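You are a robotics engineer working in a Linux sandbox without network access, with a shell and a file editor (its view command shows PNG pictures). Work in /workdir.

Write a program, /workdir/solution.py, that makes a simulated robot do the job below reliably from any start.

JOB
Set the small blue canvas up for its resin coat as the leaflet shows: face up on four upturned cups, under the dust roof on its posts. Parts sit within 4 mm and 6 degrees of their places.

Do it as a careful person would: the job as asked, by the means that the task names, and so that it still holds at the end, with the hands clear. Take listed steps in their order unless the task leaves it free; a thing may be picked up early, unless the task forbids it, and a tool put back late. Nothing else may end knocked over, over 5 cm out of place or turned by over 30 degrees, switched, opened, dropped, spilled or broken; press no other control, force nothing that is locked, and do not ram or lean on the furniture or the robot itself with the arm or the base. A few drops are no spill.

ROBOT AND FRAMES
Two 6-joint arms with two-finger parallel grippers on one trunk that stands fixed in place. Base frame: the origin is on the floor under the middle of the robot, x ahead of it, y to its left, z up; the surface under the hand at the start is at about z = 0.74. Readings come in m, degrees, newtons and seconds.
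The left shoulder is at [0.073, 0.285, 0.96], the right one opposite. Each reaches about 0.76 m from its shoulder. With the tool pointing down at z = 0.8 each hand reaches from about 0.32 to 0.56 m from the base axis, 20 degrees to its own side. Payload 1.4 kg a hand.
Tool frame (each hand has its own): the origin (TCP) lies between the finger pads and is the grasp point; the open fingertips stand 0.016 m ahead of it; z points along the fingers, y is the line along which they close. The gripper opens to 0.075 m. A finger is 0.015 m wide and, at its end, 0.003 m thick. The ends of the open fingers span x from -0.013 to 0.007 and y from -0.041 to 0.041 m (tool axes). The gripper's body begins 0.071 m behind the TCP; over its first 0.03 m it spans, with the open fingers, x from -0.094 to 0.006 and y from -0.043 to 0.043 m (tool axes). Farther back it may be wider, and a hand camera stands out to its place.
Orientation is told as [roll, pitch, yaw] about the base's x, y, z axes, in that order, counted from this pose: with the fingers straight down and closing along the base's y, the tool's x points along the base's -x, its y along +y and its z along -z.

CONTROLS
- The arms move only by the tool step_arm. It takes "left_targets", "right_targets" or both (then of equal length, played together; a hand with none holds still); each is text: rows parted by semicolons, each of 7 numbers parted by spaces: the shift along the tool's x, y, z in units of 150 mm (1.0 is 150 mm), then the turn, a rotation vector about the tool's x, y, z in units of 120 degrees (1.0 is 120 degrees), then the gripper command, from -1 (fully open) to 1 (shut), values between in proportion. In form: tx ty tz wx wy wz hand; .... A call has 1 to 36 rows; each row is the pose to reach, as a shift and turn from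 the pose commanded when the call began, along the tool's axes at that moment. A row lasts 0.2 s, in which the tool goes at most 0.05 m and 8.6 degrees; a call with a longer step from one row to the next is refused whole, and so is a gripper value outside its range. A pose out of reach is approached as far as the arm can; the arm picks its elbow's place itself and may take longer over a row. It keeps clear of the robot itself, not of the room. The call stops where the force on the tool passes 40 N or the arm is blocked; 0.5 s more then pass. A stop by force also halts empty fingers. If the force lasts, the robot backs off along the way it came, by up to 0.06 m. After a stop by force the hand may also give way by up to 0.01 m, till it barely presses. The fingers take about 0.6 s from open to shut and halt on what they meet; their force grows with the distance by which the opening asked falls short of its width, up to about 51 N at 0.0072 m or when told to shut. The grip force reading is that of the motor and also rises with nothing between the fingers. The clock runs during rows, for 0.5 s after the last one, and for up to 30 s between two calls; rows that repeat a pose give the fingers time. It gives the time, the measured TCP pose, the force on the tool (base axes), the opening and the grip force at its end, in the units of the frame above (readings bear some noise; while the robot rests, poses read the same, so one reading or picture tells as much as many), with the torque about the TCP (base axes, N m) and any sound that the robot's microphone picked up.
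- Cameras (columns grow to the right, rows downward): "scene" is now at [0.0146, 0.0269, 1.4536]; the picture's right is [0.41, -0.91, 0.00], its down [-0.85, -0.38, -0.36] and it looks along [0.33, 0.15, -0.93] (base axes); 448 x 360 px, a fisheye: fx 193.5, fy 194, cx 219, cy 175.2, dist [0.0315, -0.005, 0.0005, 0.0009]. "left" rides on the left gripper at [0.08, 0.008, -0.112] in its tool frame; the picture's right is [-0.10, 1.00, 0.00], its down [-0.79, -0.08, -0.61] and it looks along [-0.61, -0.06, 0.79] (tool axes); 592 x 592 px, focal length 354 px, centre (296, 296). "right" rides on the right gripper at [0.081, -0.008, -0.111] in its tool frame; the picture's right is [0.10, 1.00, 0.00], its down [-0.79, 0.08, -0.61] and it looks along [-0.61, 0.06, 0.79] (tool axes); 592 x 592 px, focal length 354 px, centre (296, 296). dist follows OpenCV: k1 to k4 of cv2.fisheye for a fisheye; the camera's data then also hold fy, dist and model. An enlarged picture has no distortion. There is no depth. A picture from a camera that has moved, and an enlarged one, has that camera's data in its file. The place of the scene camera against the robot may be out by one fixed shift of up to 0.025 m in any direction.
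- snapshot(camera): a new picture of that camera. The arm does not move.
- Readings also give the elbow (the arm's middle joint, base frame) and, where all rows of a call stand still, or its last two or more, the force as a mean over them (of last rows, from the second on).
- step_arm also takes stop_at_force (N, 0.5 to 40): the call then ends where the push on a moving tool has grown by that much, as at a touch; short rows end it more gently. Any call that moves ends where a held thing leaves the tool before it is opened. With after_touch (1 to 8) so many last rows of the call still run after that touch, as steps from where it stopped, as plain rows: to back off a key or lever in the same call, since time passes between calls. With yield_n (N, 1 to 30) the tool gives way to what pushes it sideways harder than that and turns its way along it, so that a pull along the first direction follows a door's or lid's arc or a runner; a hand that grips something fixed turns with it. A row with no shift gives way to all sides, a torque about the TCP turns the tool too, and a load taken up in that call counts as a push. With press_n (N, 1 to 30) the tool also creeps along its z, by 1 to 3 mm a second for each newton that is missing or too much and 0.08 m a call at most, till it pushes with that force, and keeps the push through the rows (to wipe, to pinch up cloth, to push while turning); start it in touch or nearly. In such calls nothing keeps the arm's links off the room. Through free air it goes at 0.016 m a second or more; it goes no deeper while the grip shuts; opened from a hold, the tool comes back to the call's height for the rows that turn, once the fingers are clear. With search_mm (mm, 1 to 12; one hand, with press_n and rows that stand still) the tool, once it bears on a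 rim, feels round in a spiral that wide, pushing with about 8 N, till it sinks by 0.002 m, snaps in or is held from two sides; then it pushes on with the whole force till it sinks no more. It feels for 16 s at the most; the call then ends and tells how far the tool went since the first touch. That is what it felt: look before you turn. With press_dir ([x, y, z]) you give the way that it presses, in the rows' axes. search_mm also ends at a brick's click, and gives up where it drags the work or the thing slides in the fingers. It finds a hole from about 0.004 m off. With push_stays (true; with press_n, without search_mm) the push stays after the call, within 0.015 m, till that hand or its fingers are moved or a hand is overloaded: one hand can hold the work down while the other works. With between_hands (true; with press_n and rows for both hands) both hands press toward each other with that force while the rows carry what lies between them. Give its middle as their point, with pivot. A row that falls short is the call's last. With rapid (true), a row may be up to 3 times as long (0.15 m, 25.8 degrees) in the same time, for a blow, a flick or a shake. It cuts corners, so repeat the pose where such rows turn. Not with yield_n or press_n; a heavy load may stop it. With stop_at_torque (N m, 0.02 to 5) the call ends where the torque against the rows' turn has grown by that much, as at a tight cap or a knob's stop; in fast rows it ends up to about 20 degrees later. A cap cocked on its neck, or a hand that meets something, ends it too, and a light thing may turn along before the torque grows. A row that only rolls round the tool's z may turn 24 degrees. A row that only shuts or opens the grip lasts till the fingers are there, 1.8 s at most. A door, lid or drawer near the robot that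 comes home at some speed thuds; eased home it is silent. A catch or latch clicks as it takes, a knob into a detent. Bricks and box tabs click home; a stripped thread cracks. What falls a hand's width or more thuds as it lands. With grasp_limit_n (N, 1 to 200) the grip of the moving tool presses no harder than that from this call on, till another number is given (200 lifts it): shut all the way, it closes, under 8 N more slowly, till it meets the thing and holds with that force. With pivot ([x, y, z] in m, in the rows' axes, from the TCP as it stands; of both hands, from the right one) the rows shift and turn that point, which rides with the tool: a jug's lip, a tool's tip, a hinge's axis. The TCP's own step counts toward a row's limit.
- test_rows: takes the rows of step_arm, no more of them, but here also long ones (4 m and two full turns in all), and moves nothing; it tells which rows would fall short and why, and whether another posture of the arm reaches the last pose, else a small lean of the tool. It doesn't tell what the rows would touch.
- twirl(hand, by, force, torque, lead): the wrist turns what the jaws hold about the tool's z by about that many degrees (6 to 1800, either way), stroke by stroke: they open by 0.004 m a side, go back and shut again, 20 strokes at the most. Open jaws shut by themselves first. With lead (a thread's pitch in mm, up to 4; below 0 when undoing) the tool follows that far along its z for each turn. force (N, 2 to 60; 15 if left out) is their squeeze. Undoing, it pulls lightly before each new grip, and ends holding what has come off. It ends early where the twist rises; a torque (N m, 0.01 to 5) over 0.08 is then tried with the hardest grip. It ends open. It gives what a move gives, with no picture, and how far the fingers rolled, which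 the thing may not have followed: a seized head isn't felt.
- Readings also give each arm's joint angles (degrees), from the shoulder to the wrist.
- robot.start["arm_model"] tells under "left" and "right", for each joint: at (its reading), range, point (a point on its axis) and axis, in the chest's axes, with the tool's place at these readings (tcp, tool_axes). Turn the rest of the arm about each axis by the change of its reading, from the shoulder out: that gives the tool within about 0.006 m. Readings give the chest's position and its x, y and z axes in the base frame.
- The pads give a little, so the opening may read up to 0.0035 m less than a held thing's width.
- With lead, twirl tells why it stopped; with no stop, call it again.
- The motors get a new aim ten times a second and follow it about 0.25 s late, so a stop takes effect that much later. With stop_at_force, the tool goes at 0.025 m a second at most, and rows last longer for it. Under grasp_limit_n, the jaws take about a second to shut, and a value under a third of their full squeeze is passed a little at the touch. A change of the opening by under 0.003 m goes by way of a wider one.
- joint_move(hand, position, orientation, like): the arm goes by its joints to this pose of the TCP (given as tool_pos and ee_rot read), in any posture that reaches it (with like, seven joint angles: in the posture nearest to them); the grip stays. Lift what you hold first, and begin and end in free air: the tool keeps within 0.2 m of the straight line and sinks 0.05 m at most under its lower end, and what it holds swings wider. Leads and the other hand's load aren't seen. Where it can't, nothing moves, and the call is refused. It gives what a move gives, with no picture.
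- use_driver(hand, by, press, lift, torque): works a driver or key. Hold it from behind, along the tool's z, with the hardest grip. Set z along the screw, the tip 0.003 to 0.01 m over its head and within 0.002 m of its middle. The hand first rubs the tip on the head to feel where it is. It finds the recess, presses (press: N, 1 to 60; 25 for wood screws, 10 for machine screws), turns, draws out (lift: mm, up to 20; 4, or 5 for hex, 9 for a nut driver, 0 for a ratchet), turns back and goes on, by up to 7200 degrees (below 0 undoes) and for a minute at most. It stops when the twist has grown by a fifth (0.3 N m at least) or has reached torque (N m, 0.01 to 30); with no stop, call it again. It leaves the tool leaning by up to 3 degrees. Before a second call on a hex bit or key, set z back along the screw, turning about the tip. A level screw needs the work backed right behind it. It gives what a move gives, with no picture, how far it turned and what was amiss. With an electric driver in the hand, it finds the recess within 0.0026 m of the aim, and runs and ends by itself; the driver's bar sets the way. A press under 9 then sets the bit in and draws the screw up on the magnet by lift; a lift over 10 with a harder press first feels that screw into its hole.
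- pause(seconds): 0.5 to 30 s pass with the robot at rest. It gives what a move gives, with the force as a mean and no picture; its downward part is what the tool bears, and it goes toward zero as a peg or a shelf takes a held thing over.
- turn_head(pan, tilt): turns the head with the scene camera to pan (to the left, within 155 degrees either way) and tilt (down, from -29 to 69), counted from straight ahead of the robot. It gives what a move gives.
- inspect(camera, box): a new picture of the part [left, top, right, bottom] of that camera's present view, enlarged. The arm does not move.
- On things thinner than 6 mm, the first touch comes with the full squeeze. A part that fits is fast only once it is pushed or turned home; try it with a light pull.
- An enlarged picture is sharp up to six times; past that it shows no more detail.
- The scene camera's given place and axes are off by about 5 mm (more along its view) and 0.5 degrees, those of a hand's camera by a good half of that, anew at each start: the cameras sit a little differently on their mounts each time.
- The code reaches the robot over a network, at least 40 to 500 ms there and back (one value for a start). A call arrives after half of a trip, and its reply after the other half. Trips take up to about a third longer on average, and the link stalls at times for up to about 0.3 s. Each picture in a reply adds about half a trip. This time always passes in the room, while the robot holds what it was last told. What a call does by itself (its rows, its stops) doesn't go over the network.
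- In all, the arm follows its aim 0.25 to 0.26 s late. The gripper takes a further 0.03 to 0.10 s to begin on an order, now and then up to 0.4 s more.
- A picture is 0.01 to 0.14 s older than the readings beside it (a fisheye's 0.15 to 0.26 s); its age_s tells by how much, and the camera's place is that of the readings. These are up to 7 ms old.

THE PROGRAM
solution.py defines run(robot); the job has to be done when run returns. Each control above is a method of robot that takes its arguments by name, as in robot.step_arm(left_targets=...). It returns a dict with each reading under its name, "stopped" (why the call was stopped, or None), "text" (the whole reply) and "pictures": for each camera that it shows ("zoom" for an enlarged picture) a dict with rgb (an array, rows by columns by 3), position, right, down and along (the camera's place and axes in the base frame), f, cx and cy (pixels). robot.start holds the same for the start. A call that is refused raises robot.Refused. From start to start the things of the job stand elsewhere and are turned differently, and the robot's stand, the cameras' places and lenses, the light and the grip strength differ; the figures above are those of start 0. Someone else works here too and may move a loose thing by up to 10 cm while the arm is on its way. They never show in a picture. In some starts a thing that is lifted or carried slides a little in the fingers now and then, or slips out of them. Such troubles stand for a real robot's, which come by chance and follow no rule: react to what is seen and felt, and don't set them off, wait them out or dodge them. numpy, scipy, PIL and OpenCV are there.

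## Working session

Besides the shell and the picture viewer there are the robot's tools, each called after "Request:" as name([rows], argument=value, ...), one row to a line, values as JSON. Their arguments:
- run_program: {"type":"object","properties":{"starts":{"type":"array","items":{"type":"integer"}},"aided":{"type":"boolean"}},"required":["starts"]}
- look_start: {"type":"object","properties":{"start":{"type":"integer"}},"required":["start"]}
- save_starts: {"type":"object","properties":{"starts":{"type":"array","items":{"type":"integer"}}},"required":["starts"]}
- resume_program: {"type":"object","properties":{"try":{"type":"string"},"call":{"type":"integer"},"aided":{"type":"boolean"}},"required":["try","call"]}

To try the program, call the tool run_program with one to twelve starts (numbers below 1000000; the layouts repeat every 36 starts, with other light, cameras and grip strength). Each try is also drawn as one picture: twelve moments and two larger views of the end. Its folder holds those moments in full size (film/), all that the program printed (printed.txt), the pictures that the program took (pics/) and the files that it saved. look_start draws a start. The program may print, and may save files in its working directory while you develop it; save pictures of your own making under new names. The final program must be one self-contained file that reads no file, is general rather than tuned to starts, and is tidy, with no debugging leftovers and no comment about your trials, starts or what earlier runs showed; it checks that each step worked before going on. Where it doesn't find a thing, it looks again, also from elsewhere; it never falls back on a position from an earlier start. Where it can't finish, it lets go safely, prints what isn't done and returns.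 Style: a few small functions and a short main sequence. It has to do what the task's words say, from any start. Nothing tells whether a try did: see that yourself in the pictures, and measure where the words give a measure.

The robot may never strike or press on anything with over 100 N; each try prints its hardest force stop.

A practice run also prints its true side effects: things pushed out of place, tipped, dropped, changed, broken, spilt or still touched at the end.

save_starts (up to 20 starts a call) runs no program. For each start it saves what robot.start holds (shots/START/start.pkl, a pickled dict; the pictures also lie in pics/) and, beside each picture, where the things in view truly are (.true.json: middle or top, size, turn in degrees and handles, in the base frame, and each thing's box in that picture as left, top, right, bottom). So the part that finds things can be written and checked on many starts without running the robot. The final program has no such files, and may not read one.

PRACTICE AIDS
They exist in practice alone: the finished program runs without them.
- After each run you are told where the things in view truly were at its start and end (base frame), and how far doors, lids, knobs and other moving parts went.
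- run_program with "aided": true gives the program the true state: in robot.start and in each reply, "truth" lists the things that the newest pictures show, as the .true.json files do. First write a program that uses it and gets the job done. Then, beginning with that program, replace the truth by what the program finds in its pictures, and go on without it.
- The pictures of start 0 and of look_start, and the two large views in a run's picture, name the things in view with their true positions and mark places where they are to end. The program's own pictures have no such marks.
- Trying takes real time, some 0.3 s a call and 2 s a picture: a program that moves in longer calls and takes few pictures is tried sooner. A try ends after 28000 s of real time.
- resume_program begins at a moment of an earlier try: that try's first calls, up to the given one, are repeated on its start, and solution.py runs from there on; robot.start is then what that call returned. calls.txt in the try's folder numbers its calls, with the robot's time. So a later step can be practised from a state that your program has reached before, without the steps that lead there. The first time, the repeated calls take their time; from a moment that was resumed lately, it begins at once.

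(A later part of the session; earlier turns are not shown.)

```bash
cd /workdir; cat src/60_bench.py src/70_handle.py
```

```text
# ---------------------------------------------------------------- the table as the head camera sees it

NEARBY, ON_TABLE, ASKEW = [.002, .002, 0, 0, 0, 1], [.006, .006, 0, 0, 0, 3], [.006, .006, .002, 4, 4, 4]
GRID = np.stack(np.meshgrid(np.arange(.17, .8, .008), np.arange(-.8, .56, .008), TABLE), -1)[:, :, 0]
STANDING = {"canvas": shift(z=BLOCK_TOP), "post": shift(z=FLOOR)}
FALLEN = {"cup": [shift(-.02, 0, .0255) @ turn("y", 98)], "post": [shift(-.06, 0, .008) @ turn("y", 90)]}


class Bench:
    """The robot, its latest readings and a map of the parts."""

    def __init__(self, robot):
        self.robot, self.now, self.parts = robot, robot.start, []
        self.arms = {side: Arm(self, side) for side in SIDES}
        self.fisheye = self.head = None

    def call(self, control, **arguments):
        try:
            reply = getattr(self.robot, control)(**arguments)
        except self.robot.Refused as refusal:
            raise Trouble(f"{control} was refused: {refusal}") from None
        if "left_tool_pos" in reply:
            self.now = reply
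        return reply

    def all(self, name):
        return [part for part in self.parts if part.name == name]

    def the(self, name):
        return self.all(name)[0]

    def holder(self, part):
        return next((arm for arm in self.arms.values() if arm.held is part), None)

    def face(self, pan, tilt):
        self.call("turn_head", pan=pan, tilt=tilt)
        self.call("pause", seconds=1)
        self.fisheye = self.call("snapshot", camera="scene")["pictures"]["scene"]
        self.head = camera_pose(self.fisheye)

    def picture(self, points):
        lens, local = self.fisheye, apply(inv(self.head), points)
        radius = norm(local[:, :2], axis=1, keepdims=True)
        angle = np.arctan2(radius, local[:, 2:])
        bent = angle * (1 + sum(k * angle ** (2 * i + 2) for i, k in enumerate(lens["dist"])))
        pixels = [lens["cx"], lens["cy"]] + local[:, :2] / radius * bent * [lens["f"], lens["fy"]]
        size = np.array(lens["rgb"].shape[1::-1])
        low, high = np.clip(pixels.min(0), 0, size), np.clip(pixels.max(0), 0, size)
        half = np.minimum(np.maximum((high - low) * .55 + 4, 33), size / 2)
        middle = np.clip((low + high) / 2, half, size - half)
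        box = np.r_[middle - half, middle + half].astype(int).tolist()
        return self.call("inspect", camera="scene", box=box)["pictures"]["zoom"]

    def view(self, picture):
        view = View(picture, self.head)
        for arm in self.arms.values():
            centres, radii = arm_balls(arm.frames(arm.joints()), arm.width())
            rim = ring(1, 0, ANY, gap=.3)[:, :3] @ self.head[:3, :3].T
            for centre, radius in zip(centres, radii):
                view.cover(centre + rim * (1.15 * radius + .003))
        return view

    def look(self, points):
        """An enlarged picture of these points from the head, with the arms masked."""
        return self.view(self.picture(points))

    def overview(self):
        """The whole table with the arms out of the way, joined from enlarged pictures."""
        for arm in self.arms.values():
            arm.park()
        whole = {"rgb": np.zeros((560, 1240, 3), np.uint8), "f": 540, "cx": 620, "cy": 280}
        for y in (-.62, .38, .05, -.28):
            tile = self.picture([(x, y + d, TABLE) for x in (.2, .8) for d in (-.2, .2)])
            scale = whole["f"] / tile["f"]
            place = [whole[c] - .5 - scale * (tile[c] - .5) for c in ("cx", "cy")]
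            cv2.warpAffine(np.ascontiguousarray(tile["rgb"], np.uint8), np.c_[np.eye(2) * scale, place], (1240, 560),
                           whole["rgb"], borderMode=cv2.BORDER_TRANSPARENT)
        return self.view(whole)

    def fit(self, view, part, guess, spread=ON_TABLE, shape=None):
        """Fits a part near a guess; the spread is about its middle, along the table's axes."""
        middle = pose(part.corners(pose()).mean(0), guess[:3, :3].T)
        return Fit([view], shape or part.unhidden(guess, self.parts), guess, about(middle, spread))

    def refit(self, part, guess=None, spread=ON_TABLE):
        """Fits a part near where it is expected, in an enlarged picture."""
        guess = part.at if guess is None else guess
        return self.fit(self.look(part.corners(guess)), part, guess, spread)

    def seek(self, view, part, stance=pose(), shape=None, turns=None):
        """The likeliest poses of a part anywhere on the table where no other of its kind is, the best first."""
        turns = turn("z", np.arange(0, part.period or 1, 6.) if turns is None else turns)
        guesses = candidates(view, shape or part.edges, part.warmth, GRID, turns @ stance, 10)
        fits = [self.fit(view, part, at, shape=shape) for at in guesses]
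        taken = [s for other in self.all(part.name) if other is not part for s in other.solids()]
        return sorted((fit for fit in fits if distance(part.corners(fit.at).mean(0), taken) > .008),
                      key=lambda fit: -fit.count * fit.share)

    def add(self, name, at):
        part = Part(name, at)
        fit = self.refit(part)
        if fit.share < .5:
            raise Trouble(f"a {name} is not to be seen")
        part.at = fit.at
        self.parts.append(part)
        return part

    def survey(self):
        """Maps all parts, after setting the head camera's pose right by the tray, which lies level."""
        self.parts = []
        view, tray = self.overview(), Part("tray")
        seen = self.refit(tray, self.seek(view, tray)[0].at, [.015, .015, .015, .5, .5, 2]).at
        level = shift(*seen[:2, 3], TABLE) @ turn("z", yaw(seen))
        self.head = view.at = level @ inv(seen) @ self.head
        self.add("tray", level)
        canvas = self.add("canvas", self.seek(view, Part("canvas"), shift(z=BLOCK_TOP))[0].at)
        self.add("roof", self.seek(view, Part("roof"))[0].at)
        holder = Part("holder", self.seek(view, Part("holder"), shape=full_holder_edges)[0].at)
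        self.parts += [holder, Part("block", canvas.at @ shift(z=-BLOCK_TOP))]
        for slot in sorted(apply(holder.at, np.c_[SLOTS, [FLOOR] * 4]), key=norm):
            self.add("post", pose(slot))
        for fit in self.seek(view, Part("cup"))[:4]:
            self.add("cup", fit.at)
        leaflets = self.seek(view, Part("leaflet"), turns=np.arange(-114, -62, 4))
        self.parts.append(Part("leaflet", leaflets[0].at))

    def find(self, view, part):
        """The pose of a part that has been moved or has fallen."""
        guesses = [(fit.at, ON_TABLE) for fit in self.seek(view, part, STANDING.get(part.name, pose()))[:2]]
        for stance in FALLEN.get(part.name, []):
            guesses += [(fit.at, ASKEW) for fit in self.seek(view, part, stance, turns=np.arange(0, 360, 8))[:2]]
        best = max((self.refit(part, *guess) for guess in guesses), key=lambda fit: fit.share - 5 / (fit.count + 1))
        return best.at if best.share > .75 else part.at

    def update(self):
        """Looks at every part again, first where it was; what sits in the tray goes with the tray."""
        view = self.overview()
        for part in self.parts:
            if (part.place is None and part.name != "tray") or self.holder(part):
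                continue
            fit = self.fit(view, part, part.at, NEARBY)
            if fit.hidden or (fit.share > .5 and apart(fit.at, part.at) < .002 and not part.touched):
                continue
            fit = self.refit(part)
            at = fit.at if fit.share > .5 else self.find(view, part)
            for rider in [other for other in self.parts if part.name == "tray" and self.seated(other)]:
                rider.at = at @ inv(part.at) @ rider.at
            part.at, part.touched = at, False

    def goal(self, part):
        return self.the("tray").at @ part.place

    def seated(self, part, tolerance=.0035):
        if part.place is None:
            return False
        off = inv(self.goal(part)) @ part.at
        return norm(off[:3, 3]) < tolerance and lean(off) < 5 and abs(wrap(yaw(off), part.period or 1)) < 4


# ---------------------------------------------------------------- picking up

# name: heights of the pinch, opening on the way, grip force, width when held, lift that frees it
GRIPS = {"cup": ([.033], .07, 10, .044, .025), "post": ([.07, .084, .098], .036, 60, .012, .045),
         "roof": ([.042], .06, 60, .028, .03), "canvas": ([], FULL_OPEN, 20, CANVAS_THICK, .03)}
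OUTSIDE = shift(z=-.034)  # from a finger under the canvas to one clear of it


def choose(arm, part):
    """The easiest pinch from above: its strain, the tool's pose on the part, and the turn to give its place."""
    heights, opening, _, _, lift = GRIPS[part.name]
    tilts, sides = np.arange(-10, 66, 5)[:, None], np.arange(-180, 180, 6)
    unlike, options = wrap(sides[:, None] - sides, part.period or 6) != 0, []
    for height in heights:
        grasps = shift(z=height) @ turn("z", sides) @ turn("y", -tilts) @ DOWN @ inv(PINCH)
        here, there = (arm.strain(np.array([at, shift(z=lift) @ at])[:, None, None] @ grasps, opening, part).max(0)
                       for at in (part.at, arm.bench.goal(part)))
        strain = here[:, :, None] + there[:, None] + 1e3 * unlike + (tilts[..., None] / 30) ** 2 + 20 * height
        t, i, j = np.unravel_index(strain.argmin(), strain.shape)
        options.append((strain.min(), grasps[t, i], turn("z", sides[j] - sides[i])))
    return min(options, key=lambda option: option[0])


def take(arm, part, hold):
    """Shuts the fingers on a part and lifts it free."""
    _, _, force, width, lift = GRIPS[part.name]
    part.touched = arm.bench.the("tray").touched = True
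    arm.grip(0, force, 8)
    if abs(arm.width() - width) > .006:
        raise Trouble(f"the fingers missed the {part.name}")
    arm.held, arm.hold = part, hold
    arm.glide(shift(z=lift) @ arm.frames(arm.aim)[-1], .003, 2)


def pick_from_above(arm, part):
    _, grasp, turned = choose(arm, part)
    part.place = part.place @ turned
    arm.travel(part.at @ grasp @ shift(z=-.07), GRIPS[part.name][1])
    arm.register(part, .007)
    arm.glide(part.at @ grasp @ shift(z=-.03), settle=8)
    arm.register(part, .002)
    arm.glide(part.at @ grasp)
    take(arm, part, inv(arm.tool()) @ part.at)


def tipping(at, pitch):
    """Openings, and the canvas's poses as if held, as a pitched hand shuts on its edge and so tips it up."""
    def hinge(x, degrees):
        return shift(x) @ turn("y", degrees) @ shift(-x)
    pivot = .05 if at[2, 3] < TABLE + .04 else .069  # the far edge of the block or of the cups
    rows = np.arange(20)
    tipped = np.interp(rows, [0, 12, 19], [-3.7, min(pitch, 8), pitch])
    askew = np.radians(pitch - tipped)
    snug = (CANVAS_THICK + .02 * np.sin(askew)) / np.cos(askew) - .005
    openings = snug + (FULL_OPEN - snug) * np.maximum(1 - rows / 12, 0)
    raised = np.array([shift(z=max(opening - CANVAS_THICK, 0) / 2) for opening in openings])
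    return openings, at @ hinge(pivot, tipped) @ hinge(-CANVAS_HALF, pitch - tipped) @ raised


def edge_ways(arm, at, grasps, easy_pitch):
    """For each pinch on the canvas lying there: its strain, and the best side and pitch for it."""
    ways = [(at @ turn("z", side), pitch) for side in range(0, 360, 90) for pitch in range(4, 32, 2)]
    strain = []
    for way in ways:
        under, shut = tipping(*way)[1][[0, -1], None] @ grasps
        strain.append(arm.strain(np.array([under @ OUTSIDE, under, shut]), FULL_OPEN, arm.bench.the("canvas"), .5).max(0)
                      + (way[1] / easy_pitch) ** 3)
    return np.min(strain, 0), [ways[i] for i in np.argmin(strain, 0)]


def pick_by_edge(arm, canvas):
    """Slips a finger under the canvas and pinches its edge, with the hand as flat as the arm allows."""
    slants = np.arange(-40, 41, 5)[:, None]
    grasps = (shift(.012 - CANVAS_HALF, 0, CANVAS_THICK / 2) @ turn("z", slants) @ turn("y", 90)
              @ turn("z", np.array([90, -90])) @ inv(PINCH)).reshape(-1, 4, 4)
    here, ways = edge_ways(arm, canvas.at, grasps, 13)
    best = np.argmin(here + edge_ways(arm, arm.bench.goal(canvas), grasps, 12)[0] + np.repeat(slants / 25, 2) ** 2)
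    openings, poses = tipping(*ways[best])
    tools = poses @ grasps[best]
    log('   way', round(yaw(ways[best][0])), ways[best][1], 'slant', np.repeat(slants, 2)[best])
    arm.travel(shift(z=.025) @ tools[0] @ OUTSIDE, FULL_OPEN)
    fit = arm.bench.refit(canvas)
    if not fit.hidden and (fit.share < .5 or apart(fit.at, canvas.at) > .003):
        raise Trouble("the canvas is not where it was")
    arm.glide(tools[0] @ OUTSIDE, settle=12)
    lead = shift(*(tools[0] @ OUTSIDE - arm.tool())[:3, 3])
    arm.glide(lead @ tools[0], .005, 10)
    canvas.touched = True
    arm.glide(lead @ tools, settle=4, opening=openings)
    take(arm, canvas, inv(grasps[best]))


# ---------------------------------------------------------------- putting in place

SLIDE = [.003, .001, .003, 1.5, 5, 1.5]  # how a held part may lie off, in the tool's axes


def feel(arm):
    """Looks how the held part lies in the fingers and over the tray, from the hand and from the head."""
    part, bench, tray = arm.held, arm.bench, arm.bench.the("tray")
    view, doubt = arm.register(tray, needed=False)
    guess = arm.tool() @ arm.hold
    if part.name != "canvas":
        near = Fit([view], part.unhidden(guess, bench.parts), guess, about(inv(arm.hold) @ PINCH, SLIDE))
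        if near.share < .4:
            raise Trouble(f"the {part.name} is not to be seen in the fingers")
        part.at = guess = near.at
    view = bench.look(np.vstack([part.corners(guess), apply(bench.goal(part), np.c_[CORNERS * .03, [0] * 4])]))
    seen = bench.fit(view, tray, tray.at, NEARBY)
    if seen.share > .45:
        view.at = tray.at @ inv(seen.at) @ view.at
    elif not seen.hidden:
        raise Trouble("the tray is not where it was")
    if part.period:
        fit = bench.fit(view, part, guess, [.005, .005, 0, .7, .7, 4])
    else:
        fit = Fit([view], part.unhidden(guess, bench.parts), guess,
                  np.c_[near.spread, about(inv(guess) @ tray.at, 1) @ doubt])
    part.at = fit.at if fit.share > .45 else guess
    arm.hold = inv(arm.tool()) @ part.at


def align(arm, target, above, tolerance, way=lambda: np.array([0, 0, -1])):
    """Brings the held part by sight to where that way down leads to the target; returns the lead this took."""
    arm.travel(shift(z=above + .025) @ target @ inv(arm.hold))
    feel(arm)
    lead = np.zeros(3)
    for attempt in range(10):
        arm.glide(shift(*lead - way() * above) @ target @ inv(arm.hold), settle=18)
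        feel(arm)
        offset = (arm.held.at - target)[:3, 3]
        miss = offset + way() * offset[2]
        log('   miss', miss * 1000, 'h', round(offset[2] * 1000, 1), 'lead', lead * 1000)
        if norm(miss) < tolerance * (1 + attempt / 10) and abs(offset[2] - above) < .005:
            break
        lead -= .3 * miss + .6 * way() * (above - offset[2])
    return shift(*lead[:2], lead[2] + above - offset[2])


def withdraw(arm, way):
    """Shifts the tool that way, as far as the arm reaches."""
    start = arm.frames(arm.aim)[-1]
    poses = line(start, shift(*way) @ start, 10)
    poses = poses[np.minimum.accumulate(arm.slack(arm.solve(poses))) > -3]
    if len(poses):
        arm.glide(poses, settle=2)


def release(arm, opening):
    arm.held = None
    arm.grip(opening)
    withdraw(arm, -.05 * arm.tool()[:3, 2])


def set_down(arm, part):
    goal = arm.bench.goal(part)
    lead = align(arm, goal, .012 + SKIRT * (part.name == "roof"), .002)
    arm.glide(lead @ goal @ inv(arm.hold), .002, 8)
    log('sunk to', brief(part.at))
    release(arm, GRIPS[part.name][1])


def sinking(arm):
    """Where the held part's foot goes for each metre that the shoulder alone lowers it, and the turn needed."""
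    q = arm.joints()
    step = ((arm.frames(q + [0, .1, 0, 0, 0, 0])[-1] - arm.frames(q)[-1]) @ arm.hold)[:3, 3]
    return step / -step[2], .1 / -step[2]


def plant(arm, post):
    """Lowers a post into its socket, at first by the shoulder alone while friction holds the other joints."""
    goal = arm.bench.goal(post)
    mouth = shift(z=SOCKET_TOP - FLOOR - .0015) @ goal
    align(arm, mouth, .01, .0008, lambda: sinking(arm)[0])
    for _ in range(12):
        arm.play([arm.aim + [0, .002 * sinking(arm)[1], 0, 0, 0, 0]])
        log('   foot', (post.at - mouth)[:3, 3] * 1000)
        if post.at[2, 3] < mouth[2, 3] - .003:
            break
    else:
        raise Trouble("a post does not enter its socket")
    arm.glide(goal @ inv(arm.hold), .002, 8)
    feel(arm)
    release(arm, GRIPS["post"][1])


def lay(arm, canvas):
    """Rests the canvas's far side on the cups and lets the near side down; takes it up again if it lies off."""
    goal, pitch = edge_ways(arm, arm.bench.goal(canvas), inv(arm.hold)[None], 12)[1][0]
    log('   lay', round(yaw(goal)), pitch)
    openings, poses = tipping(goal, pitch)
    lead = align(arm, poses[-1], .012, .002)
    tools = poses @ inv(arm.hold)
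    for attempt in range(4):
        arm.glide(lead @ tools[-1], .002, 10)
        arm.bench.refit(canvas)
        arm.held = None
        arm.glide(line(lead, shift(z=-.003 - lead[2, 3]) @ lead, len(tools)) @ tools[::-1], settle=4, opening=openings[::-1])
        fit = arm.bench.refit(canvas, goal)
        if fit.share < .6 or not .002 < apart(fit.at, goal) < .01 or attempt == 3:
            break
        arm.glide(lead @ tools, settle=2, opening=openings)
        lead = goal @ inv(fit.at) @ lead
        arm.glide(shift(z=.006) @ lead @ tools[-1], .002, 4)
    arm.glide(arm.frames(arm.aim)[-1] @ OUTSIDE, .004, 6)
```

```bash
cd /workdir; cat src/80_job.py src/dev.py; cat lib.py src/dbg.py lay.py
```

```text
# ---------------------------------------------------------------- the job

# The leaflet's steps: the kind of part, its places in the tray, their height, how to pick and to put it.
STEPS = [("cup", PADS, FLOOR, pick_from_above, set_down),
         ("canvas", [(0, 0)], FLOOR + CUP_HEIGHT, pick_by_edge, lay),
         ("post", SOCKETS, FLOOR, pick_from_above, plant),
         ("roof", [(0, 0)], FLOOR + POST_LENGTH - SKIRT, pick_from_above, set_down)]


def plan(bench):
    """Gives each part its place, the farthest first, and lists the moves in their order."""
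    def remoteness(at):
        return apart(at, links("right", np.zeros(6))[0])
    moves = []
    for name, spots, height, pick, put in STEPS:
        parts = sorted(bench.all(name), key=lambda part: remoteness(part.at), reverse=name == "cup")
        places = sorted((shift(*spot, height) for spot in spots), key=lambda at: -remoteness(bench.the("tray").at @ at))
        for part, place in zip(parts, places):
            part.place = place
            moves.append((part, pick, put))
    return moves


def back_off(arm):
    """Gets a hand clear after a trouble, with what it still holds."""
    if abs(arm.aim - arm.rest).max() > 3:
        arm.bench.call("pause", seconds=1.5)
        if arm.held and arm.width() > .005:
            withdraw(arm, (0, 0, .035))
        else:
            release(arm, max(arm.opening, min(arm.width() + .03, FULL_OPEN)))


def move(bench, part, pick, put):
    arm = bench.holder(part)
    if not arm:
        arms = bench.arms.values()
        arm = bench.arms["right"] if pick is pick_by_edge else min(arms, key=lambda arm: choose(arm, part)[0])
        if not arm.calibrated:
            arm.calibrate()
        pick(arm, part)
    put(arm, part)
    part.at = bench.goal(part)
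    bench.the("tray").touched = True


def run(robot):
    bench = Bench(robot)
    for arm in bench.arms.values():
        arm.travel(arm.rest)
    bench.face(-10, 58)
    bench.survey()
    moves = plan(bench)
    for _ in range(18):
        todo = [entry for entry in moves if not bench.seated(entry[0])]
        if not todo:
            break
        try:
            move(bench, *todo[0])
        except Trouble:
            for arm in bench.arms.values():
                back_off(arm)
        bench.update()


# ======== development logging (not part of the final program)
import pickle, sys, os, time, traceback
np.set_printoptions(precision=1, suppress=True, linewidth=200)
MM = np.array([1000, 1000, 1000, 1, 1, 1])
_log = open('log.txt', 'w'); _S = dict(n=0, call=0, truth=[], bench=None)
def log(*a):
    b = _S['bench']
    print(f"[{_S['call']} {b.now['time_s'] if b else 0:.0f}s]", *a, file=_log, flush=True)
def brief(at): return f"{(at[:3,3]*1000).round(1)} yaw {yaw(at):.1f} lean {lean(at):.1f}"
def _err(part, at, t):
    b = _S['bench']; tr = [x for x in _S['truth'] if x['name'] == 'drip tray']
    if tr: _S['tray'] = tr[0]
    if not b.all('tray') or 'tray' not in _S or not t['size']: return ''
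    return 1000 * (apply(at, [0, 0, t['size'][2] / 2]) - apply(b.the('tray').at, [0, 0, .013]) - t['centre'] + _S['tray']['centre'])
_fit0 = Fit.__init__
def _fit(self, views, shape, guess, spread, *a, **k):
    _fit0(self, views, shape, guess, spread, *a, **k)
    fr = sys._getframe(1); names = []; part = None
    while fr and len(names) < 4:
        names += [fr.f_code.co_name] * (fr.f_code.co_name not in ('fit', '<genexpr>')); part = part or fr.f_locals.get('part'); fr = fr.f_back
    if 'seek' in names: return
    if names[0] == 'update' and (self.hidden or (self.share > .5 and apart(self.at, guess) < .002)): return
    _S['n'] += 1; nm = getattr(part, 'name', '')
    t = [x for x in _S['truth'] if nm and x['name'].split()[-1] == nm]
    t = min(t, key=lambda x: norm(np.array(x['centre'][:2]) - self.at[:2, 3])) if t else None
    log(f"  fit{_S['n']} {names[1]}/{names[0]} {nm} sh {self.share:.2f} n {self.count} {brief(self.at)} d {((self.at-guess)[:3,3]*1000).round(1)}",
        f"T {[round(c*1000) for c in t['centre']]} {t['yaw']} {t['tilt']} E {_err(part, self.at, t)}" if t else '')
    ims = []
    for v in views:
        e = shape((inv(self.at) @ v.at)[:3, 3])
        if not len(e): continue
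        px = v.pixels(apply(self.at, e[:, :3])); ok = sample(v.free, px[None])[0] > 0
        img = np.ascontiguousarray(v.rgb, np.uint8).copy()
        cv2.drawContours(img, cv2.findContours(v.free, cv2.RETR_LIST, cv2.CHAIN_APPROX_SIMPLE)[0], -1, (255, 255, 0), 1)
        for p in px[ok]: cv2.circle(img, (int(p[0] * 16), int(p[1] * 16)), 12, (255, 0, 0), -1, cv2.LINE_AA, 4)
        ims.append(np.pad(img, ((0, max(0, 592 - img.shape[0])), (0, 0), (0, 0)))[:592])
    if ims: cv2.imwrite(f"fit{_S['n']:03d}.jpg", np.hstack(ims)[..., ::-1], [cv2.IMWRITE_JPEG_QUALITY, 90])
    b = _S['bench']
    with open('fits.pkl', 'ab') as f:
        pickle.dump(dict(n=_S['n'], name=nm, by=names, guess=guess, spread=spread, at=self.at, share=self.share, truth=_S['truth'],
                     parts=[(p.name, p.at, p is part) for p in b.parts] if b else [],
                     views=[(cv2.imencode('.png', np.dstack([np.uint8(v.rgb), v.free]))[1], v.at, v.f, v.centre) for v in views]), f)
Fit.__init__ = _fit
_call0 = Bench.call
def _call(self, control, **k):
    _S['bench'] = self; _S['call'] += 1
    r = _call0(self, control, **k)
    if r.get('truth') and r.get('pictures'): _S['truth'] = r['truth']
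    if r.get('stopped'): log('STOPPED', control, r['stopped'])
    snd = [l for l in r['text'].splitlines() if 'sound' in l.lower() or 'heard' in l.lower()]
    if snd: log('SOUND', snd)
    return r
Bench.call = _call
def _trouble(self, *a):
    Exception.__init__(self, *a); log('TROUBLE', *a)
Trouble.__init__ = _trouble
_learn0 = Arm.learn
def _learn(self, s):
    _learn0(self, s); log('  learn', self.side, 'err', self.error * ([1] * 6 + [1000] * 3))
Arm.learn = _learn
_play0 = Arm.play
def _play(self, path, *a, **k):
    try: _play0(self, path, *a, **k)
    finally:
        n = self.bench.now; t = self.tool(); c = self.frames(self.aim)[-1]
        log(f" {sys._getframe(2).f_code.co_name}/{sys._getframe(1).f_code.co_name} {self.side[0]} n{len(path)}", t[:3, 3] * 1000, 'lag', (t - c)[:3, 3] * 1000, 'q', self.joints().round(0).astype(int),
            f"w {self.width()*1000:.1f} g {n[self.side+'_finger_force']} F", n[self.side + '_force'])
Arm.play = _play
_move0 = move
def move(bench, part, *a):
    log('==', part.name, brief(part.at), '->', brief(bench.goal(part)))
    return _move0(bench, part, *a)
_survey0 = Bench.survey
def _survey(self):
    pickle.dump(_S['truth'], open('truth0.pkl', 'wb')); _survey0(self)
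Bench.survey = _survey
import glob,pickle,sys,json,time
for f in sorted(glob.glob('/workdir/src/[1-9]*.py'))+['/workdir/src/dbg.py']: exec(compile(open(f).read(),f,'exec'))
from mont import mont
np.set_printoptions(precision=2,suppress=True,linewidth=200)
MM=np.array([1000,1000,1000,1,1,1])
def campose(c): 
    u,_,vt=np.linalg.svd(np.array([c['right'],c['down'],c['along']]).T)
    return pose(c['position'],u@vt)
def draw(view,shape,at,img=None,col=(255,0,0)):
    img=view.rgb.copy() if img is None else img
    e=shape((inv(at)@view.at)[:3,3]); px=view.pixels(apply(at,e[:,:3]))
    ok=sample(view.free,px[None])[0]>0
    for p in px[ok]: cv2.circle(img,(int(p[0]*16),int(p[1]*16)),14,col,-1,cv2.LINE_AA,4)
    return img
def fitdims(data,mk,D,keys,spread=(.012,.012,.012,3,3,3),reaches=(14,12,10,8,6,5,4,4,3,3,3)):
    data=[list(d) for d in data]; D=dict(D); S=np.diag(spread); n=len(keys)
    for reach in reaches:
        A=[];b=[];W=[]
        for j,(v,at) in enumerate(data):
            eye=(inv(at)@v.at)[:3,3]; e=mk(D)(eye)
            seen=sample(v.free,v.pixels(apply(at,e[:,:3]))[None])[0]>0
            st,rates=crossings(v,e,at,reach); off,w=nearest_edges(st,reach)
            J=np.zeros((len(off),n+6*len(data))); J[:,n+6*j:n+6*j+6]=rates@S
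            for i,k in enumerate(keys):
                for eps in (1e-9,-1e-9):
                    e2=mk({**D,k:D[k]+eps})(eye)
                    if len(e2)==len(e): break
                J[:,i]=np.sum((e2-e)[seen,:3]/eps*rates[:,:3],1)*.002
            A.append(J);b.append(off);W.append(w)
        A=np.vstack(A);b=np.concatenate(b);W=np.concatenate(W);x=np.zeros(A.shape[1])
        for _ in range(5):
            t=W/(1+((b-A@x)/(reach/3))**2)**2
            H=A.T*t@A+np.eye(len(x)); x=np.linalg.solve(H,A.T@(t*b))
        for i,k in enumerate(keys): D[k]+=x[i]*.002
        for j,d in enumerate(data): d[1]=d[1]@from_vector(S@x[n+6*j:n+6*j+6])
    sd=np.sqrt(np.diag(inv(H)))
    print({k:(round(float(D[k])*1000,2),round(float(sd[i])*2,2)) for i,k in enumerate(keys)},np.mean(abs(b-A@x)<1.5))
    return D,data
def loadfits(run):
    out={}
    with open(f'/workdir/runs/{run}/fits.pkl','rb') as f:
        while True:
            try: d=pickle.load(f)
            except EOFError: break
            out[d['n']]=d
    return out
def mkviews(d):
    vs=[]
    for png,at,f,c in d['views']:
        im=cv2.imdecode(png,cv2.IMREAD_UNCHANGED)
        v=View(dict(rgb=np.ascontiguousarray(im[...,:3]),f=f,cx=c[0]+.5,cy=c[1]+.5),at); v.free=np.ascontiguousarray(im[...,3]); vs.append(v)
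    return vs
from lib import *
def truth(n):
    out=[]
    for f in glob.glob(f'/workdir/shots/{n}/pics/*.true.json'):
        d=json.load(open(f)); d=d if isinstance(d,list) else d.get('things',d.get('truth'))
        out+=d
    for run in sorted(glob.glob('/workdir/runs/*_start*')):
        if int(run.split('start')[1])%36==n and glob.glob(run+'/truth0.pkl'): out+=pickle.load(open(run+'/truth0.pkl','rb')); break
    u=[]
    for t in out:
        if not any(x['name']==t['name'] and norm(np.subtract(x['centre'],t['centre']))<.01 for x in u): u.append(t)
    return u
def layout(n):
    P=[]
    for t in truth(n):
        nm=t['name'].split()[-1]
        if t['name'] in('drip tray','riser cup','small blue canvas','dust roof','roof post','coating leaflet'):
            z=TABLE+{'canvas':BLOCK_TOP,'post':FLOOR}.get(nm,0)
            P.append(Part(nm,shift(*t['centre'][:2],z)@turn('z',t['yaw'] if nm not in('cup','post') else 0)))
    g=lambda nm:[p for p in P if p.name==nm]
    if g('canvas'): P.append(Part('block',g('canvas')[0].at@shift(z=-BLOCK_TOP)))
    if len(g('post'))==4: P.append(Part('holder',shift(*np.mean([p.at[:2,3] for p in g('post')],0),TABLE)@turn('z',90)))
    return P
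class FakeArm(Arm):
    def __init__(s,b,side):
        s.bench,s.side=b,side; s.error=np.zeros(9); s.local=pose(); s.held=None; s.rest=s.aim=np.array([75.*SIDES[side],-2,100,74,0,0])
    def joints(s): return s.aim
    def width(s): return .04
def fake(n):
    b=Bench.__new__(Bench); b.parts=layout(n); b.arms={s:FakeArm(b,s) for s in SIDES}; return b
if __name__=='__main__':
    for n in range(24):
        b=fake(n); f=lambda p:f"({p.at[0,3]*100:.0f},{p.at[1,3]*100:.0f}"+(f"|{yaw(p.at):.0f})" if p.period else ")")
        print(n,*[nm[:4]+''.join(f(p) for p in b.all(nm)) for nm in('tray','canvas','holder','roof','leaflet','cup')])
```

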